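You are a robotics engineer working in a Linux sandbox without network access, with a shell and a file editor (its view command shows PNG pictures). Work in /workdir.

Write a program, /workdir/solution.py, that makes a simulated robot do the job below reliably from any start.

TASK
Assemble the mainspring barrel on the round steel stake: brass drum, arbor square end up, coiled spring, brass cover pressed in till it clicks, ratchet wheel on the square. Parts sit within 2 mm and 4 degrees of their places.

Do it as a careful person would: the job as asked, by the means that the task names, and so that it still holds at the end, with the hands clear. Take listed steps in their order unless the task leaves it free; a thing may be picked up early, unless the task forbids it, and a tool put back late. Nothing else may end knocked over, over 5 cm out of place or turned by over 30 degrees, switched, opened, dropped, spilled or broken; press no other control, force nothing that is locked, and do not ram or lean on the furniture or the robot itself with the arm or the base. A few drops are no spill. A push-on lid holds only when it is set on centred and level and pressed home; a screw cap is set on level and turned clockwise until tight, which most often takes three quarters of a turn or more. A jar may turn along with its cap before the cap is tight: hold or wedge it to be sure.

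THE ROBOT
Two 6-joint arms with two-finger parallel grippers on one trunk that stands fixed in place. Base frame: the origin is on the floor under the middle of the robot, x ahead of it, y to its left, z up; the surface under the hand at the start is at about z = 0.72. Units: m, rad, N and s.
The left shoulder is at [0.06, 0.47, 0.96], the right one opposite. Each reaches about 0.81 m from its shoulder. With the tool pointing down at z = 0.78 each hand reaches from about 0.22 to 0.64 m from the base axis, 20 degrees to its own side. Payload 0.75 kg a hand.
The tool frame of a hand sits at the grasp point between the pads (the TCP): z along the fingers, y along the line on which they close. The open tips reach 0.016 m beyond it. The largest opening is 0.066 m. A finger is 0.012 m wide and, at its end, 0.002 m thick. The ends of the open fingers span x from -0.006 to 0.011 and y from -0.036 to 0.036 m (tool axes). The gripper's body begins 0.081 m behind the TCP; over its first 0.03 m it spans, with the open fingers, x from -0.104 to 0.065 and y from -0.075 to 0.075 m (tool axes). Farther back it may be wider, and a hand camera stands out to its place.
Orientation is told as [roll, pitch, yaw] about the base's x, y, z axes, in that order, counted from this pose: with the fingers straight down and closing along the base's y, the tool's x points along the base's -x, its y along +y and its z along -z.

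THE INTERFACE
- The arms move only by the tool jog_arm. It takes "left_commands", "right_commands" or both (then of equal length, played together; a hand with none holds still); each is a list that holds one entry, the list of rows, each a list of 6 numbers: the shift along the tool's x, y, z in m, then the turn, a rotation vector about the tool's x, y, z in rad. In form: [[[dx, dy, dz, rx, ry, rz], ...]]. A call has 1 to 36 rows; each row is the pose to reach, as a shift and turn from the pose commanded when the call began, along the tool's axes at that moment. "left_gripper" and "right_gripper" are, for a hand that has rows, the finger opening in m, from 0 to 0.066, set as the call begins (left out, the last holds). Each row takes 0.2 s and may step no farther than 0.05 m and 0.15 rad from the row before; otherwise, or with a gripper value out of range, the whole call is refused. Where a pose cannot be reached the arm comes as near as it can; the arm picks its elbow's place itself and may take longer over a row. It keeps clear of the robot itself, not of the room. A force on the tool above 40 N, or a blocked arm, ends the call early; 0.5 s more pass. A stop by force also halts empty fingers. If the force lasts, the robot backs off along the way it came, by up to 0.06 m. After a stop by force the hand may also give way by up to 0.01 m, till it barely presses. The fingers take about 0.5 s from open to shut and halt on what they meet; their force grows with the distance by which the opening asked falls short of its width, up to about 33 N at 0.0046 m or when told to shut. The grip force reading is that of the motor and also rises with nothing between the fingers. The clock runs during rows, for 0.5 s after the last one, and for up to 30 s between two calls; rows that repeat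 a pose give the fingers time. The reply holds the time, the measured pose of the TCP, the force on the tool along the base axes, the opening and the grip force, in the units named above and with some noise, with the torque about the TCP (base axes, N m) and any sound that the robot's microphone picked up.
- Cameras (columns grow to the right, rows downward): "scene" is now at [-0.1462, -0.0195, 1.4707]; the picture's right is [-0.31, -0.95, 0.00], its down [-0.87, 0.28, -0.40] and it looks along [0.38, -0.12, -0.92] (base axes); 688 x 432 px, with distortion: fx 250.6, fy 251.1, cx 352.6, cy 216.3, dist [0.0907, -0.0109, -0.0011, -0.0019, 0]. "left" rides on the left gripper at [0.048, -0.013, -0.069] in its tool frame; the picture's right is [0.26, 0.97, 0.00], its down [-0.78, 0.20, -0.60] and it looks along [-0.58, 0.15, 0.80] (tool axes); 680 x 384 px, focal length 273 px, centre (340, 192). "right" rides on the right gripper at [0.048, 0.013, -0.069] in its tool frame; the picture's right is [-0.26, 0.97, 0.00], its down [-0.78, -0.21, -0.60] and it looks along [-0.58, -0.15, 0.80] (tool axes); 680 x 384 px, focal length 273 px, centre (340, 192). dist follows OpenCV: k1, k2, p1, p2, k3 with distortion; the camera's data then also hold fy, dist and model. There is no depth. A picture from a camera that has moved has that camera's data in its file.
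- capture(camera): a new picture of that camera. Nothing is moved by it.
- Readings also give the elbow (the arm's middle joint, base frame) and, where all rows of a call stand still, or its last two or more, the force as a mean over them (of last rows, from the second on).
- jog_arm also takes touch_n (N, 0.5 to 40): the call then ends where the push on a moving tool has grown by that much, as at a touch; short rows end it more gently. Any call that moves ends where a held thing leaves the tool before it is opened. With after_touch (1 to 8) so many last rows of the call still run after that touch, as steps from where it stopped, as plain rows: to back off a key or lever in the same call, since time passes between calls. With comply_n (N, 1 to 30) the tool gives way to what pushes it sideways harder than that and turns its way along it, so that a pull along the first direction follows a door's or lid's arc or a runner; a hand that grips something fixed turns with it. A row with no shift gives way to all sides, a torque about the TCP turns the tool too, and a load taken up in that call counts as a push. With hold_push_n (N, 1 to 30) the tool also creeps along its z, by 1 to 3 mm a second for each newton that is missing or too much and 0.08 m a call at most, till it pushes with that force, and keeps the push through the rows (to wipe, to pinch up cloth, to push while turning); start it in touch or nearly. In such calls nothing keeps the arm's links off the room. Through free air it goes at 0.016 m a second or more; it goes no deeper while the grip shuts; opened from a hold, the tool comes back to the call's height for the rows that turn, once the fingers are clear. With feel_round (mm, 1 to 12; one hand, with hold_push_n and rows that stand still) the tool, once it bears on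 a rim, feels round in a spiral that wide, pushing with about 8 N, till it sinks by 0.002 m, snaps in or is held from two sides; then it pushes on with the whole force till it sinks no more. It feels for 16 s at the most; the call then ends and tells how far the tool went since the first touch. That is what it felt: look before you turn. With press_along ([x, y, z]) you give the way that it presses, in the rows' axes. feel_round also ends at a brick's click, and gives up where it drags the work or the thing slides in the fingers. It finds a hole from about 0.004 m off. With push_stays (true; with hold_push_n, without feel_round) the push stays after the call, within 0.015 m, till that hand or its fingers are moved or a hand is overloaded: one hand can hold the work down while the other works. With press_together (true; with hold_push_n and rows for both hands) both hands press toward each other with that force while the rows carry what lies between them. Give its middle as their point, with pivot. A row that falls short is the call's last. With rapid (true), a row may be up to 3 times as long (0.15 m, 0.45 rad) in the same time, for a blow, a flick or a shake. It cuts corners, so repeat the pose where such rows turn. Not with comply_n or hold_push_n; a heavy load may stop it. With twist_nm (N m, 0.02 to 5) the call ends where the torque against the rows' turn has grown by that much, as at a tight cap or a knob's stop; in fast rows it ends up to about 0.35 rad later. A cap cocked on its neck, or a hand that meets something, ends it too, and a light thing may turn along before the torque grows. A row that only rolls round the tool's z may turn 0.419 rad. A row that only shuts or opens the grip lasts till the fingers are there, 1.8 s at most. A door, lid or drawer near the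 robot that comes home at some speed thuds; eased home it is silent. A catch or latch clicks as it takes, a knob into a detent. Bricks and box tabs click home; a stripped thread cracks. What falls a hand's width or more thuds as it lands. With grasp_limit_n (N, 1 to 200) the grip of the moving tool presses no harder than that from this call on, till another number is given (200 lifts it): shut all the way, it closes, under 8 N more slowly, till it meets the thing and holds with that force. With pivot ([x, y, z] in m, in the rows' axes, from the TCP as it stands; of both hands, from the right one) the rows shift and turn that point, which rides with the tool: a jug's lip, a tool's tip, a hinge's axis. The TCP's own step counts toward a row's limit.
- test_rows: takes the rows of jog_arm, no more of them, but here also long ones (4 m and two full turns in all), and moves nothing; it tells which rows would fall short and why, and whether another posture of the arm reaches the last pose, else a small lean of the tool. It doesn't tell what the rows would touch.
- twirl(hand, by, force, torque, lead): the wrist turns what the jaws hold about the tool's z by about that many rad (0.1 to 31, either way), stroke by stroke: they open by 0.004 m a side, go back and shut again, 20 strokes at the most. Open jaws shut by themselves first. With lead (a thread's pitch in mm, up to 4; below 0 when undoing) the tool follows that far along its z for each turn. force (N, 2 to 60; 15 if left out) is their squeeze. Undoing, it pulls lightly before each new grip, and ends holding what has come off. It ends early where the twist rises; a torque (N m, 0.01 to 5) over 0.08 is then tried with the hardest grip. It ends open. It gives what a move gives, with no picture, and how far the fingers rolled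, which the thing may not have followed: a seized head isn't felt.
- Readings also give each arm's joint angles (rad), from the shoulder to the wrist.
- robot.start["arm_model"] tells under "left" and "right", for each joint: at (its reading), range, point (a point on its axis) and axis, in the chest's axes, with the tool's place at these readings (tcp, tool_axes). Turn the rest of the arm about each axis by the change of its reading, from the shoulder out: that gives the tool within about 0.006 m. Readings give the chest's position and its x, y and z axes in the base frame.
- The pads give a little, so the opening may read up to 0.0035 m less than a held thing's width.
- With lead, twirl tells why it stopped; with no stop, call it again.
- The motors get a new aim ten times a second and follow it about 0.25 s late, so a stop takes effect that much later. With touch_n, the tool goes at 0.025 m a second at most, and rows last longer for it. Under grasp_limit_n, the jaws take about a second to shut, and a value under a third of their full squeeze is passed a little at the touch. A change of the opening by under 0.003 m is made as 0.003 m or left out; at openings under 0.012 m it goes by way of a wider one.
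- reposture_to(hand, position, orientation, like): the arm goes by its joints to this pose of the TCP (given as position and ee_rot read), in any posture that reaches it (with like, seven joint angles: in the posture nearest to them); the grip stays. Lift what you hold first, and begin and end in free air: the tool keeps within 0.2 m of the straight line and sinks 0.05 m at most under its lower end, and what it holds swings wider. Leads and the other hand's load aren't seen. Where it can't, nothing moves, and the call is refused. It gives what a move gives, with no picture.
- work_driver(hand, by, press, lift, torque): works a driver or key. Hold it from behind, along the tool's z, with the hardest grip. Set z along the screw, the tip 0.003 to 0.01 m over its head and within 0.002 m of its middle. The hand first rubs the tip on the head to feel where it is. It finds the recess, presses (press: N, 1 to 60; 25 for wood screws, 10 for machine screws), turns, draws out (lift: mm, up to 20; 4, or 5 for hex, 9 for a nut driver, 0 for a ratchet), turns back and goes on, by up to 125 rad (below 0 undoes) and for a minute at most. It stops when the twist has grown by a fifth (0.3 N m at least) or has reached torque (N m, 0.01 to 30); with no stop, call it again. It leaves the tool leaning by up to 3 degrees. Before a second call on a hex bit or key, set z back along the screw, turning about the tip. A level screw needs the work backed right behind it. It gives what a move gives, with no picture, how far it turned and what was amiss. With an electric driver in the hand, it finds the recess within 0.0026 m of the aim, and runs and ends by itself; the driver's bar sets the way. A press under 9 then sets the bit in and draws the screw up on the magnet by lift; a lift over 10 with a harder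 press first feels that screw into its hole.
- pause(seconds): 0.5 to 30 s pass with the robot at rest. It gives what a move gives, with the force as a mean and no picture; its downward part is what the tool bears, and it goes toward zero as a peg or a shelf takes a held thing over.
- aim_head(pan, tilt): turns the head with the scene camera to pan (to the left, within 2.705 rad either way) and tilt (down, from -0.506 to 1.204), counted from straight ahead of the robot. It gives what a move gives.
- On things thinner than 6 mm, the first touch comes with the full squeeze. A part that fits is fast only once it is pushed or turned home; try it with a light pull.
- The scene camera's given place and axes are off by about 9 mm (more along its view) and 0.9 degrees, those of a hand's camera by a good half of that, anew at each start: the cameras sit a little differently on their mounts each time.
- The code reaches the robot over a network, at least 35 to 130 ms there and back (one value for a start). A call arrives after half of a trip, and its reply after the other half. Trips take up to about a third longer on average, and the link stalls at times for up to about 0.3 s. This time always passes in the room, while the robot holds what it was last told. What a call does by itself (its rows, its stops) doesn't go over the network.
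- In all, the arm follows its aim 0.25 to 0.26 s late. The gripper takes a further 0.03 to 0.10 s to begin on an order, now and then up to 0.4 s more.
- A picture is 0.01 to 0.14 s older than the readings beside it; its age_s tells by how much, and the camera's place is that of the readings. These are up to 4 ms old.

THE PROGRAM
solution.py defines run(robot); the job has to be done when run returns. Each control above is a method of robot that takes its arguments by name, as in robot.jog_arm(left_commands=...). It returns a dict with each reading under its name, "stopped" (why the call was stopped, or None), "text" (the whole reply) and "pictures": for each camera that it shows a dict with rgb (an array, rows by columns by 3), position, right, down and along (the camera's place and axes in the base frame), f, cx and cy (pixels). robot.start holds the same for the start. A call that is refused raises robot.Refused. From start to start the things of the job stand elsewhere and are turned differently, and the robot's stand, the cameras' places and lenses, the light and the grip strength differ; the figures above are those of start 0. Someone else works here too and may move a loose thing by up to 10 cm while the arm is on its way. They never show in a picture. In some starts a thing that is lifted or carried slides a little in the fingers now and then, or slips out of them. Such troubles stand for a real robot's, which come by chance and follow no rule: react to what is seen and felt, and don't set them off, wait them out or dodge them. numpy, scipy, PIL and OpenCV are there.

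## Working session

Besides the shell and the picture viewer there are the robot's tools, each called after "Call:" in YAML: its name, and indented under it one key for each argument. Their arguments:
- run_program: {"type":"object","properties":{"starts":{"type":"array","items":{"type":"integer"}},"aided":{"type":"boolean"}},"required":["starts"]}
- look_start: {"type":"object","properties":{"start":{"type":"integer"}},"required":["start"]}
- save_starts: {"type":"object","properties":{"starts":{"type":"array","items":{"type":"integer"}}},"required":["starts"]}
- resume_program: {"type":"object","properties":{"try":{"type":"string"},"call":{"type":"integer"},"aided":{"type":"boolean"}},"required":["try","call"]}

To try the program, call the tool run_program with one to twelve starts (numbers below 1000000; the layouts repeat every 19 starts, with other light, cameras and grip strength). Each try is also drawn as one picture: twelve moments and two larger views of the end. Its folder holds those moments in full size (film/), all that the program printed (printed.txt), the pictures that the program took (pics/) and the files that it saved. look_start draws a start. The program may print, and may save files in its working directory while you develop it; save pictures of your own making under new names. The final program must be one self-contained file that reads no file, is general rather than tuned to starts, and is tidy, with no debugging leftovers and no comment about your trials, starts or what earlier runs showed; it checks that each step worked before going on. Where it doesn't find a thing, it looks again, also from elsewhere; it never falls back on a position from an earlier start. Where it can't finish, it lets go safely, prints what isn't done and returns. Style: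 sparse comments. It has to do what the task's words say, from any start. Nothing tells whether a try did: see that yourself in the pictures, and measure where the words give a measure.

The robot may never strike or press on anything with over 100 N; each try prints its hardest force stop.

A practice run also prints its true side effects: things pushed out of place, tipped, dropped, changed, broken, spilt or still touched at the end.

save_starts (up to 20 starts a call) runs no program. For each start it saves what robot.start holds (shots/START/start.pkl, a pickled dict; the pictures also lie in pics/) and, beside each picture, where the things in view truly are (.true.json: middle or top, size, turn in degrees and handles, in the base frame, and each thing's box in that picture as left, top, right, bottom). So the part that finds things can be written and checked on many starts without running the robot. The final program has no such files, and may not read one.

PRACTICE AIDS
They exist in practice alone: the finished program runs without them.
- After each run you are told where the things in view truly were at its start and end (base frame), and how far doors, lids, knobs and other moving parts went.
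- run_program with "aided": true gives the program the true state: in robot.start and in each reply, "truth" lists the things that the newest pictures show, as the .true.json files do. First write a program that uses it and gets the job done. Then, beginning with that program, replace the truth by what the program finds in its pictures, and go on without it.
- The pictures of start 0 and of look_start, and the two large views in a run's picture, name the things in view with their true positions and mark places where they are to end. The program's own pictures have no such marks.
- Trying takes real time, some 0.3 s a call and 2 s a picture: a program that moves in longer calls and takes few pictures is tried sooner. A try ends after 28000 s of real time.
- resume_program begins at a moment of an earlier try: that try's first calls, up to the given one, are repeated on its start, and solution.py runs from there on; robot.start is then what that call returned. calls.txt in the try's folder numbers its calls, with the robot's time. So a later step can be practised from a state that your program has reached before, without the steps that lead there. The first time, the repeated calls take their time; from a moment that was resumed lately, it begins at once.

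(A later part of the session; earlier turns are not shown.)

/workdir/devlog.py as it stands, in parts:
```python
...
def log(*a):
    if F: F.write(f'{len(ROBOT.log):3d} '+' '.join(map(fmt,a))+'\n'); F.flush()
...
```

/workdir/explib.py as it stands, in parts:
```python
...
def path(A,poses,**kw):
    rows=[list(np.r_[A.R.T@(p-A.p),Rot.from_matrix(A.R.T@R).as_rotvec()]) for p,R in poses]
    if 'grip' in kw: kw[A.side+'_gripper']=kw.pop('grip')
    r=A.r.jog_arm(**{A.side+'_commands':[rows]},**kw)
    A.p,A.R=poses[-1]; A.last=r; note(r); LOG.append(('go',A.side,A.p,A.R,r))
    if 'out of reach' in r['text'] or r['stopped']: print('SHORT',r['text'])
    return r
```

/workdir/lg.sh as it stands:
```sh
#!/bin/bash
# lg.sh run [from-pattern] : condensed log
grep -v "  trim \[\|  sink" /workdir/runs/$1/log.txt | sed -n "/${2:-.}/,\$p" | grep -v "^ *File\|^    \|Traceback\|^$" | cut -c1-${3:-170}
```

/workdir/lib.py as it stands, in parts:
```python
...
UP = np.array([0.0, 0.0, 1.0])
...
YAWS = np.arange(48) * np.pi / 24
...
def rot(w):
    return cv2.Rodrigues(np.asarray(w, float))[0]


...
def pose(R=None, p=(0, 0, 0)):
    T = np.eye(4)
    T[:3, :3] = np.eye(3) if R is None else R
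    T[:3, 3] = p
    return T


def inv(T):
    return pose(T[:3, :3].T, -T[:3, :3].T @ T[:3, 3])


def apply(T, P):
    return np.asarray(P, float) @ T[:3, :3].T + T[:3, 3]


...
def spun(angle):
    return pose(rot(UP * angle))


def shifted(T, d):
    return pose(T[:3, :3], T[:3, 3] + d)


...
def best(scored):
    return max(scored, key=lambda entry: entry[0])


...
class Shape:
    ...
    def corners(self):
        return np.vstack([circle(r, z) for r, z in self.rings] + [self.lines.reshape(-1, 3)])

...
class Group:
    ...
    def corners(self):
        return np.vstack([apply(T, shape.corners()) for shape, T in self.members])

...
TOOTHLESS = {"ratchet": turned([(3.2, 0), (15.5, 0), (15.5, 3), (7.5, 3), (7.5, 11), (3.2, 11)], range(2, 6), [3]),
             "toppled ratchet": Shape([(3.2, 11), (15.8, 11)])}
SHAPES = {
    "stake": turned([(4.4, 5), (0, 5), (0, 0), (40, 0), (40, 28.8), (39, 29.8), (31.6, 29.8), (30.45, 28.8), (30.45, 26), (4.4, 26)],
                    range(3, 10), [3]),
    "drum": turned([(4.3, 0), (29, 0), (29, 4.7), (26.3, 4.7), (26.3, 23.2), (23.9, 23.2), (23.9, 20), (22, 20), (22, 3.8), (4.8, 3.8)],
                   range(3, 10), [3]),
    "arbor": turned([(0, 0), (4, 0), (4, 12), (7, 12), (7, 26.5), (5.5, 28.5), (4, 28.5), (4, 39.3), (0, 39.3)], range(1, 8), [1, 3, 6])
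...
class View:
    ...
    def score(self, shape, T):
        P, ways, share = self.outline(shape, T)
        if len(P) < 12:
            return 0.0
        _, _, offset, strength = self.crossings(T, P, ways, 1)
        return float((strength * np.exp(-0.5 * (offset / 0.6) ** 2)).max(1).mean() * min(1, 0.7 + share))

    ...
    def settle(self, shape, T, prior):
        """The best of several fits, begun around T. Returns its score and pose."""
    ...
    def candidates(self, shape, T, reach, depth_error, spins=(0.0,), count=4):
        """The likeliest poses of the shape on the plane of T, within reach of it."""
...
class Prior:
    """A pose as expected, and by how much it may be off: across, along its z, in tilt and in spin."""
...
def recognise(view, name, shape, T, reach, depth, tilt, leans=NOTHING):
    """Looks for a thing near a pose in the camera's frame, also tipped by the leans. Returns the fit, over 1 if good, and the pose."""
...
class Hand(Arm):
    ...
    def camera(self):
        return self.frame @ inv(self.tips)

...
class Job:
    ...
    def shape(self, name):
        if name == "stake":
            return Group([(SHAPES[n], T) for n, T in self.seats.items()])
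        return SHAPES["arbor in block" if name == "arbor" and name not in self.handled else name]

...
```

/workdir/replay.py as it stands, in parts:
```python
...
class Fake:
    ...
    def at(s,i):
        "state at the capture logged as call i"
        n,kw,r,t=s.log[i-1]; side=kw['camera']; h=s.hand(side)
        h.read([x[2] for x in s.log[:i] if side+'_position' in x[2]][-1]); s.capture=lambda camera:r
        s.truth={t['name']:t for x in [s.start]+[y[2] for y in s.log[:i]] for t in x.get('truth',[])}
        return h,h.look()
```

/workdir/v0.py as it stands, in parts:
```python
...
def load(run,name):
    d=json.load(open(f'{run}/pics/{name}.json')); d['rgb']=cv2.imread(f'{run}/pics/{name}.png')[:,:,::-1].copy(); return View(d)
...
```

View /workdir/tmp/s.png

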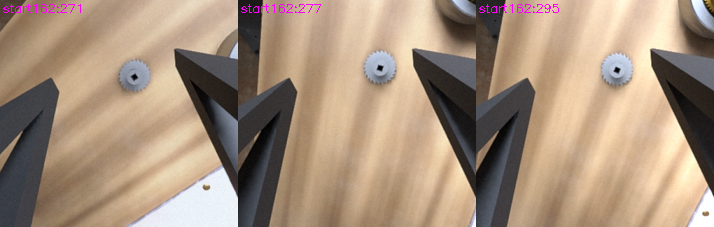

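```bash
cd /workdir; sed -n 1,220p src/b3_view.py; cat replay.py; cat twide.py | head -50
```

```text
COLOUR_AXES = np.array([[0.33, 0.34, 0.33], [0.9, -0.9, 0.0], [0.4, 0.4, -0.8]], np.float32)


def sample(image, uv):
    uv = np.asarray(uv, np.float32).reshape(len(uv), -1, 2)
    return cv2.remap(image, uv, None, cv2.INTER_LINEAR, borderMode=cv2.BORDER_CONSTANT)


def slopes(image):
    return [cv2.Scharr(image, cv2.CV_32F, dx, 1 - dx, scale=1 / 32) for dx in (1, 0)]


class View:
    """A picture in which shapes are looked for. Poses are in the camera's frame."""

    def __init__(self, picture):
        self.rgb = picture["rgb"].astype(np.float32)
        self.K = np.array([[picture["f"], 0, picture["cx"] - 0.5], [0, picture["f"], picture["cy"] - 0.5], [0, 0, 1]])
        self.f = picture["f"]
        self.levels = [cv2.GaussianBlur(self.rgb, (0, 0), 0.55) @ COLOUR_AXES.T]
        for _ in range(2):
            self.levels.append(cv2.pyrDown(self.levels[-1]))
        self.gx, self.gy = slopes(self.levels[0])
        self.free = np.zeros(self.rgb.shape[:2], np.uint8)
        self.free[3:-3, 3:-3] = 1

    def softened(self, blur):
        new = copy.copy(self)
        new.levels = [cv2.GaussianBlur(level, (0, 0), blur / 2 ** i) for i, level in enumerate(self.levels)]
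        new.gx, new.gy = slopes(new.levels[0])
        return new

    def project(self, P):
        return P[..., :2] / np.maximum(P[..., 2:], 1.0) * self.f + self.K[:2, 2]

    def hull(self, P):
        out = np.zeros_like(self.free)
        uv = np.clip(self.project(P), -3000, 3000)
        return cv2.fillConvexPoly(out, cv2.convexHull(np.round(uv).astype(np.int32)), 1)

    def silhouette(self, shape, T):
        out = np.zeros_like(self.free)
        for face in shape.faces:
            a, b = (np.round(self.project(apply(T, circle(*corner)))).astype(np.int32) for corner in face)
            for quad in np.stack([a, b, np.roll(b, 1, 0), np.roll(a, 1, 0)], 1):
                cv2.fillConvexPoly(out, cv2.convexHull(quad), 1)
        for half, low, high in shape.boxes:
            out |= self.hull(apply(T, np.vstack([square(half, low), square(half, high)])))
        return out

    def without(self, mask, margin=2):
        new = copy.copy(self)
        new.free = self.free & (1 - cv2.dilate(mask, np.ones((2 * margin + 1,) * 2, np.uint8)))
        return new

    def outline(self, shape, T, gap=2.0):
        """The shape's edge points that are in plain view, and the share of all that they make up."""
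        depth = apply(T, shape.corners().mean(0))[2]
        P, ways = shape.edges(inv(T)[:3, 3], gap * max(depth, 30) / self.f)
        if not len(P):
            return P, ways, 0.0
        free = sample(self.free, self.project(apply(T, P))).ravel() > 0
        return P[free], ways[free], free.mean()

    def crossings(self, T, P, ways, reach):
        """For each edge point: its place and normal in the picture, and the picture's edges along that normal."""
        X = apply(T, P)
        uv = self.project(X)
        t = unit(self.project(X + 0.1 * ways @ T[:3, :3].T) - uv + 1e-9)
        n = t[:, ::-1] * [-1, 1]
        s = np.arange(-np.ceil(reach) - 1, np.ceil(reach) + 1.01, 0.5)
        at = uv[:, None] + s[:, None] * n[:, None]
        gx, gy = (sum(sample(g, at + k * t[:, None]) for k in (-1, 0, 1)) / 3 for g in (self.gx, self.gy))
        across, along = (np.linalg.norm(gx * d[:, None, :1] + gy * d[:, None, 1:], axis=2) for d in (n, t))
        before, peak, after = across[:, :-4], across[:, 2:-2], across[:, 4:]
        crest = (peak >= across[:, 1:-3]) & (peak > across[:, 3:-1])
        offset = s[2:-2] + np.clip(0.5 * (before - after) / np.minimum(before - 2 * peak + after, -1e-3), -0.6, 0.6)
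        along = along[:, 2:-2]
        strength = crest * np.maximum(peak ** 2 - 3 * along ** 2, 0) / (peak ** 2 + along ** 2 + 25)
        return X, n, offset, strength

    def score(self, shape, T):
        P, ways, share = self.outline(shape, T)
        if len(P) < 12:
            return 0.0
        _, _, offset, strength = self.crossings(T, P, ways, 1)
        return float((strength * np.exp(-0.5 * (offset / 0.6) ** 2)).max(1).mean() * min(1, 0.7 + share))

    def fit(self, shape, T, prior, spreads=(2.0, 1.4, 1.0, 0.7, 0.5, 0.4)):
        """Moves the shape till its edges lie on the picture's."""
        for i, spread in enumerate(spreads):
            if i % 3 == 0:
                P, ways, _ = self.outline(shape, T)
            if len(P) < 12:
                break
            X, n, offset, strength = self.crossings(T, P, ways, 2.2 * spread)
            pull = np.c_[n, -(n * X[:, :2]).sum(1) / X[:, 2]] * (self.f / X[:, 2:]) @ T[:3, :3]
            J = np.c_[pull, np.cross(P - prior.pivot, pull)]
            error, stiffness = prior.pull(T)
            x = np.zeros(6)
            for _ in range(3):
                w = strength * np.exp(-0.5 * ((offset - (J @ x)[:, None]) / spread) ** 2)
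                w /= (w.sum(1, keepdims=True) + 0.15) * max(1.0, spread) ** 2
                x = np.linalg.solve(J.T * w.sum(1) @ J + stiffness, J.T @ (w * offset).sum(1) - stiffness @ error)
            T = T @ prior.step(x)
        return T

    def settle(self, shape, T, prior):
        """The best of several fits, begun around T. Returns its score and pose."""
        def rated(T):
            return self.score(shape, T) * prior.credit(T), T

        kept = best(rated(self.fit(shape, T, p, (3.0, 2.2, 1.6, 1.2, 0.8, 0.5))) for p in (prior, prior.untiltable()))
        tilt = min(prior.tilt, 0.05)
        for _ in range(2):
            before, T = kept
            pivot = apply(T, prior.pivot)
            nudges = [shifted(T, pivot * s * min(0.03, prior.along / pivot[2])) for s in (-1, 1)]
            nudges += [T @ prior.step(s * tilt * np.eye(6)[i]) for i in (3, 4) for s in (-1, 1) if tilt > 0.015]
            for N in nudges:
                kept = best([kept, rated(self.fit(shape, N, prior, (1.4, 0.9, 0.6)))])
            if kept[0] < before + 0.02:
                break
        return rated(self.fit(shape, kept[1], prior, (0.6, 0.5, 0.4)))

    def shake(self, shape, kept, prior, enough):
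        """Fits anew from all round a scored pose, since one ring of a shape may have taken another's place."""
        for nudge in np.random.default_rng(0).normal(size=(80, 6)) * [1.5, 1.5, 5, 0.06, 0.06, 0]:
            if kept[0] < enough:
                T = self.fit(shape, kept[1] @ prior.step(nudge), prior, (2.2, 1.6, 1.2, 0.8, 0.6, 0.5))
                kept = best([kept, (self.score(shape, T) * prior.credit(T), T)])
        return kept

    def candidates(self, shape, T, reach, depth_error, spins=(0.0,), count=4):
        """The likeliest poses of the shape on the plane of T, within reach of it."""
        corners = shape.corners()
        middle = corners[:, 2].mean()
        grain = np.hypot(corners[:, 0], corners[:, 1]).max() / 20
        height = inv(T)[2, 3] - middle
        tile = min(2 * reach, 0.25 * height)
        steps = int(np.ceil(reach / tile - 0.5))
        scales = 1 + 0.05 * np.arange(-round(30 * depth_error / height), round(30 * depth_error / height) + 1)
        found = []
        for x, y in tile * (np.mgrid[-steps:steps + 1, -steps:steps + 1].reshape(2, -1).T):
            if np.hypot(x, y) < reach + 0.7 * tile:
                found += self.search_tile(shape, T @ pose(p=(x, y, 0)), middle, tile, grain, scales, spins)
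        kept = []
        for _, C in sorted(found, key=lambda f: -f[0]):
            spot = self.project(apply(C, UP * middle))
            if len(kept) < count and all(np.linalg.norm(spot - s) > 3 * grain * self.f / C[2, 3] for s, _ in kept):
                kept.append((spot, C))
        return [C for _, C in kept]

    def search_tile(self, shape, T, middle, tile, grain, scales, spins):
        eye, centre = inv(T)[:3, 3], apply(T, UP * middle)
        spot = self.project(centre)
        margin = 0.5 * tile * self.f / max(centre[2], 1)
        if centre[2] < 30 or np.any(spot < -margin) or np.any(spot > np.add(self.free.shape[::-1], margin)) \
                or np.hypot(eye[0], eye[1]) > 2.2 * (eye[2] - middle):
            return []
        templates = []
        for spin in spins:
            P, ways = (v @ spun(spin)[:3, :3].T for v in shape.edges(apply(spun(-spin), eye), 1.5 * grain))
            a, b = ((eye + (X - eye) * (middle - eye[2]) / (X[:, 2:] - eye[2]))[:, :2] for X in (P, P + 0.1 * ways))
            twice = 2 * np.arctan2(*(b - a).T[::-1])
            templates += [(spin, s, a * s / grain, -np.cos(twice), -np.sin(twice)) for s in scales]
        shift = int(tile / grain / 2) + 2
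        half = int(max(np.abs(t[2]).max() for t in templates)) + 2
        size = 2 * (half + shift) + 1
        plane = np.array([[grain, 0, -grain * (half + shift)], [0, grain, -grain * (half + shift)], [0, 0, 1]])
        H = self.K @ np.c_[T[:3, :2], centre] @ plane
        level = int(np.clip(np.log2(grain * self.f / centre[2]) + 0.5, 0, 2))
        flags = cv2.INTER_LINEAR | cv2.WARP_INVERSE_MAP
        top = cv2.warpPerspective(self.levels[level], np.diag([0.5 ** level, 0.5 ** level, 1]) @ H, (size, size), flags=flags)
        free = cv2.erode(cv2.warpPerspective(self.free, H, (size, size), flags=flags), np.ones((3, 3), np.uint8))
        if free.mean() < 0.15:
            return []
        gx, gy = slopes(cv2.GaussianBlur(top, (0, 0), 0.5))
        xx, yy, xy = (gx * gx).sum(2), (gy * gy).sum(2), (gx * gy).sum(2)
        plus, cross = (free * m / (xx + yy + 36) for m in (xx - yy, 2 * xy))
        found = []
        for spin, s, uv, cos, sin in templates:
            u, v = np.round(uv + half).astype(int).T
            response = 0
            for field, weights in ((plus, cos), (cross, sin)):
                kernel = np.zeros((2 * half + 1,) * 2, np.float32)
                np.add.at(kernel, (v, u), weights / len(u))
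                response = response + cv2.matchTemplate(field, kernel, cv2.TM_CCORR)
            _, value, _, at = cv2.minMaxLoc(response)
            C = T @ pose(p=np.r_[(np.array(at) - shift) * grain, 0]) @ spun(spin)
            found.append((value, shifted(C, apply(C, UP * middle) * (1 / s - 1))))
        return found


class Prior:
    """A pose as expected, and by how much it may be off: across, along its z, in tilt and in spin."""

    def __init__(self, T, across, along, tilt, spin=1e-4, height=0.0):
        self.T, self.along, self.tilt, self.pivot = T, along, tilt, UP * height
        self.stiffness = np.diag(1 / np.array([across, across, along, tilt, tilt, spin]) ** 2)

    def step(self, x):
        R = rot(x[3:])
        return pose(R, x[:3] + self.pivot - R @ self.pivot)

    def pull(self, T):
        shift = (apply(T, self.pivot) - apply(self.T, self.pivot)) @ T[:3, :3]
        axis = self.T[:3, 2] @ T[:3, :3]
        return np.r_[shift, axis[1], -axis[0], 0], self.stiffness

    def credit(self, T):
        error, stiffness = self.pull(T)
        return 1 / (1 + (error @ stiffness @ error / 30) ** 2)

    def untiltable(self):
        new = copy.copy(self)
        new.stiffness = self.stiffness * [1, 1, 1, 300, 300, 1]
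        return new


import pickle,numpy as np,re
from lib import *
import devlog as D
from viz import draw,sheet
class Fake:
    def __init__(s,run):
        s.R=pickle.load(open(f'/workdir/runs/{run}/rec.pkl','rb')); s.start=s.R['start']; s.log=s.R['log']; s.hands={}
    def hand(s,side):
        if side not in s.hands:
            h=Hand(s,side); shots=[(View(s.start['pictures'][side]),h.width)]
            for n,kw,r,t in s.log:
                if n=='capture' and kw['camera']==side and len(shots)<3:
                    h.read(r) if side+'_position' in r else None
                    shots.append((View(r['pictures'][side]),w))
                if side+'_gripper_width' in r: w=1000*r[side+'_gripper_width']
            h.calibrate(shots); s.hands[side]=h
        return s.hands[side]
    def at(s,i):
        "state at the capture logged as call i"
        n,kw,r,t=s.log[i-1]; side=kw['camera']; h=s.hand(side)
        h.read([x[2] for x in s.log[:i] if side+'_position' in x[2]][-1]); s.capture=lambda camera:r
        s.truth={t['name']:t for x in [s.start]+[y[2] for y in s.log[:i]] for t in x.get('truth',[])}
        return h,h.look()
import sys; sys.path.insert(0,'/workdir')
from replay import *
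import multiprocessing as mp,time
cv2.setNumThreads(1)
S=pickle.load(open('tmp/wide.pkl','rb'))
def mk(e):
    v=View(dict(rgb=e['rgb'],f=e['K'][0,0],cx=e['K'][0,2]+.5,cy=e['K'][1,2]+.5)); v.free=e['free']; return v
def one(i):
    e=S[i]; v=mk(e); r=np.random.default_rng(i); out=[]; n=e['name']
    for k in range(2):
        W=pose(rot(np.r_[r.normal(0,.04,2),0])); cam=e['cam']; P=cam@e['T']
        T0=inv(cam)@shifted(pose(W[:3,:3],P[:3,3]),np.r_[r.normal(0,12,2),r.normal(0,5)])
        t=time.time(); fit,T=recognise(v,n,SHAPES['arbor in block' if n=='arbor' else n],T0,45,10,.002 if n=='spring' else .07)
        Q=cam@T; out.append((fit,apart(Q[:3,3],P[:3,3]),Q[2,3]-P[2,3],np.degrees(angle_between(Q[:3,2],UP)),time.time()-t))
    return out
with mp.Pool(2) as p: R=np.array(p.map(one,range(len(S))))
N=np.array([e['name'] for e in S])
for n in LOOKS:
    a=R[N==n].reshape(-1,5)
    print(n,len(a),'fit pct',np.percentile(a[:,0],[0,2,10,50]),'miss',(a[:,0]<1).sum(),'tilt',np.percentile(a[:,3],[50,90,100]),'dz',np.percentile(abs(a[:,2]),[50,90,100]),'t',a[:,4].mean().round(2))
for e,r in zip(S,R):
    for a in r:
        if a[0]<1.05 or (a[3]>7 and e['name']!='spring'): print(e['run'],e['c'],e['name'],e['fit'],a)
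```

```bash
cd /workdir; cat > tmp/t1.py <<'E'
import sys; sys.path.insert(0,'/workdir')
from replay import *
np.set_printoptions(precision=2,suppress=True)
for run,c,p in (('045_start162',271,(437.7,-98.4,720)),('045_start162',277,(435.6,-100.3,720)),('045_start162',295,(435.6,-100.3,720)),('039_start143',328,(435.3,-101.3,720))):
    F=Fake(run); h,v=F.at(c)
    if '162' in run: h.sag=pose(rot(np.radians([2.1,-.5,1.2])))
    T0=inv(h.camera)@pose(p=p); shape=SHAPES['ratchet']; plain=TOOTHLESS['ratchet']; middle=shape.corners()[:,2].mean()
    fit,T=recognise(v,'ratchet',shape,T0,45,10,.07)
    print(run,c,'fit',fit,'hub',v.score(SHAPES['ratchet hub'],T)/.08,(h.camera@T)[:3,3],np.degrees((h.camera@T)[:2,2]))
    for C in v.candidates(plain,T0,45,10,YAWS[:1],4)[:2]:
        s,U=v.settle(plain,C,Prior(C,8,10,.07,height=middle)); print('   cand',(h.camera@C)[:3,3],'->',round(s,2),(h.camera@U)[:3,3])
    for dz in (-20,-15,-10,-5,0,5):
        pv=apply(T,UP*3); eye=inv(T)[2,3]
        C=shifted(T,pv*(-dz/eye))
        s,U=best(v.settle(shape,C@spun(k*np.pi/36),Prior(C,8,3,.07,.1,middle)) for k in range(3)); print('   dz',dz,round(s,2),(h.camera@U)[:3,3],'hub',round(v.score(SHAPES['ratchet hub'],U),2))
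E
python3 tmp/t1.py
```

```text
045_start162 271 fit 0.984595632090588 hub 4.34862278476745 [452.61 -97.25 732.68] [-2.5   1.79]
   cand [452.51 -97.52 729.32] -> 0.42 [452.86 -97.46 730.16]
   cand [463.54 -92.71 698.25] -> 0.09 [458.78 -90.09 692.84]
   dz -20 0.13 [454.69 -99.61 713.22] hub 0.39
   dz -15 0.16 [454.4  -99.26 716.66] hub 0.38
   dz -10 0.17 [453.22 -98.2  721.61] hub 0.35
   dz -5 0.19 [452.84 -97.57 728.99] hub 0.31
   dz 0 0.19 [452.57 -97.24 733.03] hub 0.35
   dz 5 0.18 [452.32 -96.94 736.29] hub 0.35
045_start162 277 fit 1.049657306741014 hub 3.938915671987644 [453.29 -99.05 728.47] [-0.65  2.45]
   cand [453.42 -99.52 720.  ] -> 0.36 [453.27 -99.06 724.81]
   cand [457.84 -97.65 737.72] -> 0.36 [453.3  -99.05 725.68]
   dz -20 0.18 [ 453.63 -100.04  710.48] hub 0.26
   dz -15 0.2 [453.54 -99.75 714.53] hub 0.31
   dz -10 0.21 [453.44 -99.51 718.29] hub 0.34
   dz -5 0.19 [453.36 -99.24 722.25] hub 0.34
   dz 0 0.21 [453.26 -98.95 727.08] hub 0.31
   dz 5 0.21 [453.19 -98.67 732.3 ] hub 0.29
045_start162 295 fit 1.4324232764393623 hub 5.55519504332387 [453.3  -99.35 715.2 ] [ 1.24 -1.54]
   cand [453.42 -99.52 720.  ] -> 0.38 [453.08 -98.51 726.88]
   cand [458.03 -96.06 737.84] -> 0.39 [453.07 -98.48 727.52]
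   dz -20 0.09 [ 453.86 -100.57  697.91] hub 0.2
   dz -15 0.13 [ 453.68 -100.27  703.03] hub 0.29
   dz -10 0.16 [453.58 -99.95 707.31] hub 0.36
   dz -5 0.19 [453.44 -99.61 711.31] hub 0.44
   dz 0 0.22 [453.32 -99.33 714.63] hub 0.45
   dz 5 0.22 [453.21 -99.06 717.95] hub 0.43
039_start143 328 fit 0.9603999676767006 hub 4.93313905454808 [ 450.32 -100.46  733.29] [-1.63  2.57]
   cand [ 450.16 -100.05  729.78] -> 0.48 [ 450.47 -100.6   730.04]
   cand [ 461.53 -104.32  709.19] -> 0.06 [ 459.94 -105.37  708.87]
   dz -20 0.14 [ 452.52 -102.16  713.06] hub 0.47
   dz -15 0.16 [ 451.8  -101.68  716.88] hub 0.45
   dz -10 0.17 [ 451.07 -101.1   721.7 ] hub 0.4
   dz -5 0.19 [ 450.48 -100.59  730.1 ] hub 0.36
   dz 0 0.19 [ 450.29 -100.45  733.78] hub 0.4
   dz 5 0.17 [ 450.07 -100.24  737.63] hub 0.39
```

```bash
cd /workdir; cat > tmp/t2.py <<'E'
import sys; sys.path.insert(0,'/workdir')
from replay import *
np.set_printoptions(precision=2,suppress=True)
for run,c,p,sag in (('045_start162',298,(454.5,-99.2,723.7),[1.8,-2,1]),('039_start143',337,(454,-99.5,723.1),[2,-1.2,.9])):
    F=Fake(run); h,v=F.at(c); h.sag=pose(rot(np.radians(sag)))
    for dz in (-13,-10,10,13):
        T0=inv(h.camera)@pose(rot([.03,-.04,0]),np.add(p,(-2,2,dz)))
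        fit,T=recognise(v,'ratchet',SHAPES['ratchet'],T0,12,4,.02); print(run,dz,round(fit,2),(h.camera@T)[:3,3]-p)
E
python3 tmp/t2.py; python3 - <<'E'
import glob,re,numpy as np,collections
S=collections.defaultdict(list)
for f in sum([glob.glob(f'/workdir/runs/{r}_*/log.txt') for r in ('034','038','039','044','045')],[]):
    prev=''
    for l in open(f):
        w=l.split()
        m=re.match(r'\s*\d+ refind (\D+) ([\d.]+) (\w+)',l)
        if m: S[m[1]].append(float(m[2]) if m[3]=='False' else -1)
for k,v in S.items():
    print(k,len(v),np.histogram(v,[-1,0,.3,.5,.6,.7,.8,.9,1,1.1,1.2,1.3,1.5,5])[0])
E
```

```text
045_start162 -13 2.06 [0.13 0.11 0.27]
045_start162 -10 2.06 [0.14 0.11 0.33]
045_start162 10 2.03 [0.16 0.13 0.51]
045_start162 13 2.01 [0.17 0.14 0.57]
039_start143 -13 1.78 [0.   0.03 0.01]
039_start143 -10 1.79 [0.01 0.03 0.08]
039_start143 10 1.74 [0.02 0.05 0.32]
039_start143 13 1.73 [0.03 0.05 0.42]
stake 1195 [  0   0   1   0   1   1   0   3   9  10  37 209 924]
drum 232 [  0  10   0   0   0   0   0   0   0   0   2  18 202]
arbor 171 [  0   0   0   0   0   0   0   0   1   0   1   6 163]
spring 269 [  0   3   0   0   0   0   0   0   1   2   2  30 231]
cover 485 [ 34  15   6  20   7   4   0   0   0   0   0   5 394]
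ratchet 332 [  3  19   4   3   1   0   0   8   2   3   4  15 270]
toppled cover 93 [36  0 32  2  0  0  0  0  0  1  0  1 21]
toppled ratchet 45 [ 3  1  1  0  0  2  0  4  3  4  0  1 26]
```

```bash
cd /workdir; grep -H "refind \(toppled \)\?ratchet \(0\.[6-9]\|1\.[01]\)" runs/0{34,37,38,39,44,45}_*/log.txt | cut -c6-150; grep -H "refind \(stake\|arbor\|spring\) \(0\.[3-9]\|1\.0\)" runs/0{34,39,44,45}_*/log.txt | cut -c6-150
```

```text
037_start130/log.txt:352 refind ratchet 1.18 False d [-43.8 -13.9 1.7] sag [-0.1 -1.5 1.8] at [347.4 84.9 721.7]
037_start130/log.txt:355 refind ratchet 1.18 False d [1.7 2.4 -3.2] sag [-0.8 0.5 1.5] at [349.1 87.3 718.5]
037_start132/log.txt:427 refind ratchet 0.60 False d [22.1 -66.3 -18.5] sag [-0.9 -0.8 0.0] at [518.4 42.4 701.5]
037_start132/log.txt:427 refind toppled ratchet 0.62 True d [36.2 -21.9 62.2] sag [-0.9 -0.8 0.0] at [532.5 86.8 792.2]
037_start132/log.txt:434 refind ratchet 0.65 False d [7.4 2.6 6.7] sag [-0.8 -0.5 -0.0] at [632.1 271.1 726.7]
037_start132/log.txt:434 refind toppled ratchet 0.83 True d [42.2 -15.0 -76.1] sag [-0.8 -0.5 -0.0] at [666.9 253.5 653.9]
037_start132/log.txt:440 refind toppled ratchet 0.66 False d [82.7 -92.4 -16.0] sag [-1.1 1.3 -0.2] at [607.8 18.7 704.0]
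037_start132/log.txt:440 refind toppled ratchet 0.92 False d [-39.0 -1.2 12.2] sag [-1.1 1.3 -0.2] at [486.2 110.0 742.2]
037_start132/log.txt:446 refind toppled ratchet 0.71 False d [0.2 -82.9 -14.4] sag [-0.9 -0.8 0.0] at [632.9 247.5 705.6]
037_start132/log.txt:446 refind toppled ratchet 0.70 False d [0.0 -84.0 -16.7] sag [-0.9 -0.8 0.0] at [632.7 246.4 703.3]
037_start132/log.txt:446 refind toppled ratchet 0.69 False d [-1.0 -85.0 -15.8] sag [-0.9 -0.8 0.0] at [631.7 245.3 714.2]
037_start132/log.txt:460 refind toppled ratchet 0.71 False d [72.7 11.0 -9.5] sag [-1.1 1.3 -0.2] at [697.4 279.5 710.5]
037_start132/log.txt:474 refind ratchet 0.66 False d [62.6 43.0 -19.3] sag [1.2 -0.7 0.9] at [693.3 375.2 700.7]
037_start132/log.txt:474 refind toppled ratchet 0.79 False d [51.5 56.5 7.1] sag [1.2 -0.7 0.9] at [682.2 388.7 727.1]
037_start132/log.txt:474 refind toppled ratchet 0.78 False d [55.2 62.1 -11.0] sag [1.2 -0.7 0.9] at [685.9 394.3 709.0]
037_start132/log.txt:474 refind toppled ratchet 0.80 False d [54.4 62.0 -18.3] sag [1.2 -0.7 0.9] at [685.1 394.2 711.7]
037_start132/log.txt:480 refind ratchet 0.61 True d [102.3 -13.2 -25.4] sag [-1.8 -0.2 -0.6] at [306.7 317.0 694.6]
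037_start132/log.txt:486 refind toppled ratchet 0.67 False d [7.8 -5.4 -5.7] sag [-0.9 -0.8 0.0] at [634.6 259.3 724.3]
037_start132/log.txt:492 refind toppled ratchet 0.84 False d [85.4 -115.8 -19.3] sag [-1.1 1.3 -0.2] at [610.5 -6.7 700.7]
037_start132/log.txt:492 refind toppled ratchet 0.92 False d [-38.8 1.2 13.6] sag [-1.1 1.3 -0.2] at [486.3 110.3 743.6]
037_start137/log.txt:515 refind toppled ratchet 0.65 True d [-10.8 -12.3 -31.4] sag [1.1 -1.1 2.9] at [429.9 -10.7 698.6]
037_start137/log.txt:522 refind toppled ratchet 0.65 False d [57.3 0.2 -6.0] sag [-0.9 3.5 1.7] at [644.1 173.2 714.0]
037_start137/log.txt:522 refind toppled ratchet 0.65 False d [57.3 0.2 -6.0] sag [-0.9 3.5 1.7] at [644.1 173.2 714.0]
037_start137/log.txt:522 refind ratchet 0.82 True d [46.1 -3.2 26.9] sag [-0.9 3.5 1.7] at [633.0 169.8 756.9]
037_start137/log.txt:522 refind toppled ratchet 0.87 True d [-16.6 -13.1 -46.6] sag [-0.9 3.5 1.7] at [570.2 159.9 683.4]
037_start137/log.txt:528 refind toppled ratchet 0.60 False d [-32.7 27.3 -0.7] sag [-1.4 2.8 1.5] at [560.2 272.0 719.3]
037_start137/log.txt:528 refind toppled ratchet 0.69 False d [-15.9 -88.4 -5.7] sag [-1.4 2.8 1.5] at [576.9 156.3 714.3]
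037_start137/log.txt:528 refind toppled ratchet 0.91 True d [-36.0 45.7 -77.1] sag [-1.4 2.8 1.5] at [556.8 290.5 652.9]
037_start137/log.txt:534 refind toppled ratchet 0.69 True d [-28.8 -37.9 40.3] sag [-1.4 2.8 1.5] at [460.4 390.2 770.3]
037_start137/log.txt:546 refind toppled ratchet 0.62 False d [60.5 -0.9 -8.9] sag [-0.9 3.5 1.7] at [645.3 172.1 711.1]
037_start137/log.txt:546 refind toppled ratchet 0.62 False d [60.5 -0.9 -8.9] sag [-0.9 3.5 1.7] at [645.3 172.1 711.1]
037_start137/log.txt:546 refind ratchet 0.70 False d [59.0 -3.7 -15.7] sag [-0.9 3.5 1.7] at [643.9 169.3 714.3]
037_start137/log.txt:546 refind toppled ratchet 0.67 False d [-2.8 -14.1 -15.2] sag [-0.9 3.5 1.7] at [582.1 158.9 714.8]
037_start137/log.txt:552 refind toppled ratchet 0.60 False d [-27.8 26.6 -1.1] sag [-1.4 2.8 1.5] at [557.1 273.5 718.9]
037_start137/log.txt:552 refind toppled ratchet 0.85 False d [-9.8 -95.5 -20.7] sag [-1.4 2.8 1.5] at [575.0 151.4 699.3]
037_start137/log.txt:552 refind toppled ratchet 0.73 True d [-23.8 45.9 -74.7] sag [-1.4 2.8 1.5] at [561.1 292.7 655.3]
037_start137/log.txt:558 refind toppled ratchet 0.72 True d [-64.5 -27.8 -70.8] sag [-0.8 -2.1 1.8] at [416.7 388.2 659.2]
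037_start137/log.txt:564 refind toppled ratchet 0.61 False d [-18.0 -34.2 6.6] sag [-0.8 -2.1 1.8] at [309.8 419.7 736.6]
037_start137/log.txt:570 refind ratchet 0.87 False d [0.3 -8.5 -3.2] sag [1.1 -1.1 2.9] at [577.2 164.6 716.8]
037_start137/log.txt:570 refind ratchet 0.87 False d [0.3 -8.5 -3.2] sag [1.1 -1.1 2.9] at [577.2 164.6 716.8]
037_start137/log.txt:570 refind ratchet 0.65 True d [0.8 -15.9 -29.0] sag [1.1 -1.1 2.9] at [577.7 157.3 701.0]
037_start137/log.txt:570 refind toppled ratchet 0.90 True d [7.3 -18.6 -70.9] sag [1.1 -1.1 2.9] at [584.2 154.5 659.1]
037_start137/log.txt:577 refind toppled ratchet 0.91 True d [-40.6 -25.1 -79.2] sag [0.9 -0.7 2.8] at [418.7 -21.4 650.8]
037_start137/log.txt:584 refind toppled ratchet 0.68 True d [-40.3 -27.9 -85.6] sag [-1.4 -1.9 1.5] at [458.9 384.1 644.4]
038_start130/log.txt:302 refind ratchet 1.05 False d [9.8 2.3 -3.0] sag [-0.5 1.2 1.1] at [381.5 -64.0 717.0]
038_start130/log.txt:328 refind toppled ratchet 0.94 False d [-50.7 -17.1 2.4] sag [1.0 3.0 2.1] at [329.5 73.3 722.4]
038_start130/log.txt:328 refind toppled ratchet 0.94 False d [-50.7 -17.1 2.4] sag [1.0 3.0 2.1] at [329.5 73.3 722.4]
038_start130/log.txt:328 refind toppled ratchet 1.08 False d [-50.9 -17.4 -11.5] sag [1.0 3.0 2.1] at [329.2 72.9 718.5]
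038_start130/log.txt:334 refind toppled ratchet 0.93 False d [9.0 2.2 5.5] sag [-0.3 0.7 1.2] at [322.9 73.3 725.5]
038_start130/log.txt:334 refind toppled ratchet 0.93 False d [9.0 2.2 5.5] sag [-0.3 0.7 1.2] at [322.9 73.3 725.5]
038_start130/log.txt:334 refind toppled ratchet 1.12 False d [12.0 2.7 -9.9] sag [-0.3 0.7 1.2] at [326.0 73.7 720.1]
038_start130/log.txt:338 refind ratchet 0.60 False d [-75.1 -21.7 -14.5] sag [-2.2 2.3 0.3] at [344.0 73.7 748.6]
038_start130/log.txt:344 refind toppled ratchet 1.05 False d [1.0 -6.9 -4.5] sag [-0.3 0.7 1.2] at [324.9 72.2 715.5]
038_start130/log.txt:371 refind ratchet 1.17 False d [7.6 -20.2 3.0] sag [4.1 -2.6 3.3] at [357.6 19.8 1043.0]
038_start132/log.txt:428 refind toppled ratchet 1.18 False d [-52.3 14.0 -1.2] sag [-0.9 0.1 -0.2] at [446.1 122.7 718.8]
038_start132/log.txt:431 refind toppled ratchet 1.19 False d [-0.0 -1.7 4.2] sag [-0.4 -0.5 0.0] at [446.1 121.0 723.0]
038_start132/log.txt:518 refind toppled ratchet 1.07 False d [-16.4 21.7 5.6] sag [-0.8 0.6 -0.2] at [483.4 141.2 725.6]
038_start132/log.txt:521 refind toppled ratchet 1.11 False d [-0.3 0.7 0.8] sag [-0.9 0.5 -0.2] at [483.1 141.9 726.4]
038_start132/log.txt:584 refind ratchet 0.96 False d [-1.6 -3.8 12.8] sag [0.0 -0.1 0.2] at [420.5 18.1 730.4]
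038_start132/log.txt:584 refind toppled ratchet 0.77 False d [-1.9 -4.2 -3.6] sag [0.0 -0.1 0.2] at [420.3 17.7 714.0]
038_start132/log.txt:584 refind ratchet 0.96 False d [-1.6 -3.8 12.8] sag [0.0 -0.1 0.2] at [420.5 18.1 730.4]
038_start132/log.txt:584 refind toppled ratchet 0.77 False d [-1.9 -4.2 -3.6] sag [0.0 -0.1 0.2] at [420.3 17.7 714.0]
038_start132/log.txt:584 refind ratchet 1.02 False d [-1.5 -3.7 3.7] sag [0.0 -0.1 0.2] at [420.7 18.2 731.2]
038_start132/log.txt:591 refind ratchet 1.14 False d [6.3 1.6 1.4] sag [-0.6 -0.7 -0.1] at [418.0 20.6 721.4]
039_start143/log.txt:328 refind ratchet 0.96 False d [15.0 0.9 13.4] sag [0.0 0.0 0.0] at [450.3 -100.4 733.4]
039_start143/log.txt:328 refind ratchet 0.96 False d [15.0 0.9 13.4] sag [0.0 0.0 0.0] at [450.3 -100.4 733.4]
044_start155/log.txt:346 refind ratchet 1.18 False d [4.9 -3.0 -4.2] sag [0.5 -2.2 -0.0] at [304.5 79.1 716.0]
045_start162/log.txt:271 refind ratchet 0.99 False d [15.0 1.1 12.7] sag [2.1 -0.5 1.2] at [452.7 -97.3 732.7]
045_start162/log.txt:271 refind ratchet 0.99 False d [15.0 1.1 12.7] sag [2.1 -0.5 1.2] at [452.7 -97.3 732.7]
045_start162/log.txt:277 refind ratchet 0.99 False d [17.7 1.3 11.0] sag [2.1 -0.5 1.2] at [453.3 -99.0 731.0]
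045_start162/log.txt:277 refind ratchet 0.99 False d [17.7 1.3 11.0] sag [2.1 -0.5 1.2] at [453.3 -99.0 731.0]
034_start98/log.txt: 88 refind stake 0.74 False d [0.1 -0.4 2.2] sag [-0.0 -2.3 1.3] at [421.7 99.8 722.1]
039_start138/log.txt: 21 refind stake 0.43 False d [-11.2 15.0 -14.3] sag [3.7 -3.1 1.8] at [514.9 116.2 711.8]
044_start151/log.txt: 96 refind stake 0.91 False d [0.8 1.9 0.7] sag [-0.1 -1.8 -1.6] at [520.0 94.2 720.9]
045_start167/log.txt: 89 refind stake 1.05 False d [1.3 1.5 1.1] sag [2.2 1.2 -3.7] at [469.8 56.6 717.7]
045_start168/log.txt:102 refind arbor 1.08 False d [1.2 1.0 -2.6] sag [-0.2 2.8 2.4] at [441.8 200.8 715.0]
045_start172/log.txt:119 refind spring 1.08 False d [0.5 -0.1 1.4] sag [0.0 0.0 0.0] at [334.3 -145.2 725.8]
```

```bash
cd /workdir; ./lg.sh 039_start138 "." 165 | awk '$1>=15 && $1<=23'; ./lg.sh 045_start165 "===== ratchet" 165 | grep -v "seat \|opened" | awk '$1>=523 && $1<=548' | cut -c1-150; python3 - <<'E'
import glob,pickle,re
for f in sorted(sum([glob.glob(f'/workdir/runs/{r}_*/rec.pkl') for r in ('034','039','044','045')],[])):
    L=pickle.load(open(f,'rb'))['log']; lines=[l for l in open(f.replace('rec.pkl','log.txt')) if ' yaw ' in l and 'cost' in l]
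    at={int(l.split()[0]):l.strip() for l in lines}
    run=0; why=''
    for i,(n,kw,r,t) in enumerate(L):
        if n=='test_rows' and 'fall short' in r['text']: run+=1; why=r['text']
        elif run:
            m=re.findall(r'row \d+: ([^;]*);',why)
            print(f.split('/')[3][9:],run,at.get(i+1,'-')[:70],set(x[:32] for x in m)); run=0
E
```

```text
 15 yaw left 3.67 cost 0.23 [0.8 1.0 0.9 -0.5 1.1 -1.6]
 17 refind stake 1.70 False d [0.8 -3.6 4.9] sag [4.0 -3.6 1.9] at [526.9 100.2 724.9]
 19 refind stake 1.68 False d [-0.8 1.0 1.2] sag [3.7 -3.1 1.8] at [526.2 101.1 726.1]
 21 refind stake 0.43 False d [-11.2 15.0 -14.3] sag [3.7 -3.1 1.8] at [514.9 116.2 711.8]
 21 ===== drum
 22 yaw left 1.05 cost 0.91 [0.3 1.1 0.9 0.5 1.2 1.1]
523 refind ratchet 2.14 False d [0.1 0.7 -2.3] sag [1.9 1.1 -2.6] at [321.7 -19.9 713.9]
531 yaw left 2.49 cost 0.99 [1.2 0.8 1.5 -0.5 0.5 -2.2]
533 refind ratchet 2.60 False d [1.3 0.2 6.6] sag [2.0 0.5 -2.6] at [322.9 -19.6 720.5]
535 refind ratchet 2.62 False d [0.3 0.1 0.4] sag [1.6 0.5 -2.8] at [323.3 -19.6 720.9]
541 grasp miss [-1.2 0.1 -1.2]
543 gripped 13.90 [-2.7 -3.2 4.8] 33.00
546 held ratchet 1.92 [-1.1 -1.0 4.9] tilt [-26.5 -0.6] spin -48.36 w 13.90
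547 yaw left 3.53 cost 0.60 [1.0 0.9 1.2 -0.5 1.1 -1.4]
121 2 108 yaw left 1.05 cost 0.21 [1.1 1.1 1.0 0.4 0.8 2.0] {"the arm would meet the robot's b"}
121 1 145 yaw left 4.32 cost 0.03 [1.2 0.9 1.2 -0.2 1.3 -0.6] {"the arm would meet the robot's b"}
121 3 198 yaw left 6.15 cost 0.16 [1.1 1.1 0.9 0.4 1.3 0.8] {"the arm would meet the robot's b"}
122 5 154 yaw left 3.93 cost 0.06 [1.2 1.0 1.0 -0.4 1.4 -0.9] {"the arm would meet the robot's b"}
122 8 232 yaw right 4.84 cost 1.08 [1.1 0.9 1.4 0.5 0.6 2.1] {"the arm would meet the robot's b"}
123 7 202 yaw left 1.31 cost 1.05 [1.0 0.8 1.5 0.6 0.6 1.8] {"the arm would meet the robot's b"}
123 5 210 yaw left 1.31 cost 0.74 [1.0 0.8 1.6 0.7 0.5 1.7] {"the arm would meet the robot's b"}
125 4 221 yaw left 3.93 cost 0.08 [1.2 0.9 1.3 -0.5 1.2 -1.0] {"the arm would meet the robot's b"}
126 1 119 yaw right 3.40 cost 0.17 [1.2 1.0 1.0 -0.5 0.9 -1.9] {"the arm would meet the robot's b"}
127 7 191 yaw left 2.62 cost 1.29 [1.2 0.8 1.5 -0.6 0.5 -1.9] {"the arm would meet the robot's b"}
127 8 202 yaw left 2.49 cost 2.10 [1.2 0.8 1.5 -0.7 0.4 -2.0] {"the arm would meet the robot's b"}
98 5 125 yaw left 3.67 cost 0.17 [1.2 1.1 0.9 -0.5 1.3 -1.3] {"the arm would meet the robot's b"}
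98 1 197 yaw right 5.11 cost 0.23 [1.0 1.0 1.1 0.5 0.8 1.9] {"the arm would meet the robot's b"}
140 2 124 yaw left 1.05 cost 0.21 [1.1 1.1 0.9 0.4 0.9 2.0] {"the arm would meet the robot's b"}
140 4 217 yaw left 0.00 cost 0.16 [1.1 1.1 1.0 0.4 1.3 0.9] {"the arm would meet the robot's b"}
141 6 181 yaw left 3.93 cost 0.08 [1.2 1.0 1.1 -0.4 1.3 -0.9] {"the arm would meet the robot's b"}
141 7 256 yaw right 4.84 cost 1.01 [1.0 0.9 1.4 0.5 0.6 2.1] {"the arm would meet the robot's b"}
142 5 172 yaw right 3.93 cost 1.46 [1.2 0.9 1.3 -0.5 0.5 -2.4] {"the arm would meet the robot's b"}
144 4 71 yaw left 1.31 cost 0.64 [1.0 1.0 1.2 0.5 0.8 1.8] {"the arm would meet the robot's b"}
144 4 248 yaw left 3.93 cost 0.08 [1.2 0.9 1.3 -0.5 1.2 -1.0] {"the arm would meet the robot's b"}
146 6 39 yaw left 0.79 cost 0.65 [0.9 0.9 1.2 0.6 1.0 1.5] {"the arm would meet the robot's b"}
146 10 203 yaw left 1.57 cost 2.54 [1.0 0.8 1.6 0.6 0.4 2.2] {"the arm would meet the robot's b"}
146 9 215 yaw left 3.93 cost 0.87 [1.2 1.2 0.8 -0.4 1.4 -0.9] {"the arm would meet the robot's b"}
146 6 225 yaw left 3.80 cost 0.23 [1.2 1.1 0.8 -0.4 1.4 -1.0] {"the arm would meet the robot's b"}
146 7 313 yaw left 2.36 cost 1.93 [1.2 0.9 1.4 -0.4 0.5 -2.3] {"the arm would meet the robot's b"}
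146 6 323 yaw left 2.36 cost 0.49 [1.2 0.9 1.4 -0.4 0.5 -2.4] {"the arm would meet the robot's b"}
149 5 111 yaw left 4.45 cost 0.05 [1.2 1.0 1.1 -0.2 1.4 -0.6] {"the arm would meet the robot's b"}
152 7 168 yaw right 4.71 cost 0.78 [1.0 0.9 1.3 0.4 0.6 2.3] {"the arm would meet the robot's b"}
152 3 239 yaw left 2.23 cost 1.13 [1.2 1.0 1.2 -0.4 0.6 -2.5] {"the arm would meet the robot's b"}
152 1 243 yaw left 2.49 cost 0.21 [1.2 1.0 1.1 -0.4 0.7 -2.2] {"the arm would meet the robot's b"}
153 4 123 yaw left 1.57 cost 1.80 [1.1 0.9 1.2 0.4 0.6 2.4] {"the arm would meet the robot's b"}
153 4 256 yaw left 2.49 cost 1.31 [1.2 0.9 1.4 -0.5 0.5 -2.2] {"the arm would meet the robot's b"}
155 5 117 yaw left 3.67 cost 0.14 [1.2 1.1 0.9 -0.5 1.3 -1.2] {"the arm would meet the robot's b"}
155 4 185 yaw right 5.37 cost 0.19 [1.0 1.1 1.0 0.5 1.0 1.7] {"the arm would meet the robot's b"}
159 2 118 yaw left 1.05 cost 0.21 [1.1 1.1 0.9 0.4 0.9 2.0] {"the arm would meet the robot's b"}
159 1 158 yaw left 4.45 cost 0.05 [1.2 0.9 1.2 -0.2 1.3 -0.5] {"the arm would meet the robot's b"}
159 3 206 yaw left 0.00 cost 0.16 [1.1 1.1 1.0 0.4 1.3 1.0] {"the arm would meet the robot's b"}
160 1 44 yaw left 2.49 cost 0.80 [1.3 1.1 0.9 -0.5 0.8 -2.1] {"the arm would meet the robot's b"}
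160 5 166 yaw left 3.93 cost 0.06 [1.2 1.0 1.1 -0.4 1.3 -0.9] {"the arm would meet the robot's b"}
160 4 191 yaw left 0.92 cost 0.40 [0.9 0.8 1.6 0.7 0.7 1.4] {"the arm would meet the robot's b"}
160 7 269 yaw right 4.84 cost 1.14 [1.0 0.9 1.3 0.5 0.6 2.1] {"the arm would meet the robot's b"}
161 5 168 yaw right 3.80 cost 1.05 [1.2 0.9 1.3 -0.5 0.6 -2.2] {"the arm would meet the robot's b"}
163 4 270 yaw left 4.06 cost 0.09 [1.2 1.0 1.2 -0.5 1.3 -0.9] {"the arm would meet the robot's b"}
163 3 295 yaw left 4.58 cost 0.55 [1.1 1.1 0.9 -0.3 1.5 -0.7] {"the arm would meet the robot's b"}
165 4 331 yaw right 5.50 cost 1.13 [0.9 0.9 1.3 0.6 0.8 1.3] {"the arm would meet the robot's b"}
165 2 353 yaw left 3.93 cost 0.20 [1.2 1.0 1.1 -0.5 1.3 -0.9] {"the arm would meet the robot's b"}
165 9 453 yaw left 2.36 cost 3.02 [1.2 0.8 1.5 -0.4 0.4 -2.4] {"the arm would meet the robot's b"}
165 4 461 yaw left 3.67 cost 0.40 [1.2 1.1 0.8 -0.4 1.3 -1.2] {"the arm would meet the robot's b"}
165 10 474 yaw left 2.36 cost 2.78 [1.2 0.8 1.6 -0.5 0.4 -2.3] {"the arm would meet the robot's b"}
165 5 482 yaw left 3.67 cost 0.42 [1.2 1.1 0.8 -0.4 1.3 -1.2] {"the arm would meet the robot's b"}
165 10 499 yaw left 2.36 cost 3.48 [1.2 0.8 1.6 -0.5 0.4 -2.3] {"the arm would meet the robot's b"}
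165 7 509 yaw left 3.67 cost 1.08 [1.2 1.1 0.9 -0.4 1.3 -1.2] {"the arm would meet the robot's b"}
165 9 521 yaw left 2.49 cost 2.43 [1.2 0.8 1.5 -0.6 0.5 -2.1] {"the arm would meet the robot's b"}
165 7 531 yaw left 2.49 cost 0.99 [1.2 0.8 1.5 -0.5 0.5 -2.2] {"the arm would meet the robot's b"}
168 1 141 yaw left 4.32 cost 0.04 [1.2 1.0 1.1 -0.3 1.4 -0.7] {"the arm would meet the robot's b"}
171 6 167 yaw right 4.84 cost 1.36 [1.0 0.9 1.3 0.6 0.6 2.0] {"the arm would meet the robot's b"}
171 2 237 yaw left 2.36 cost 0.87 [1.2 1.0 1.2 -0.4 0.6 -2.4] {"the arm would meet the robot's b"}
172 4 208 yaw right 3.53 cost 0.65 [1.2 0.9 1.3 -0.7 0.7 -1.8] {"the arm would meet the robot's b"}
172 5 279 yaw left 2.36 cost 2.12 [1.2 0.8 1.4 -0.4 0.4 -2.4] {"the arm would meet the robot's b"}
172 2 284 yaw left 2.62 cost 0.79 [1.2 0.9 1.4 -0.5 0.6 -2.0] {"the arm would meet the robot's b"}
```

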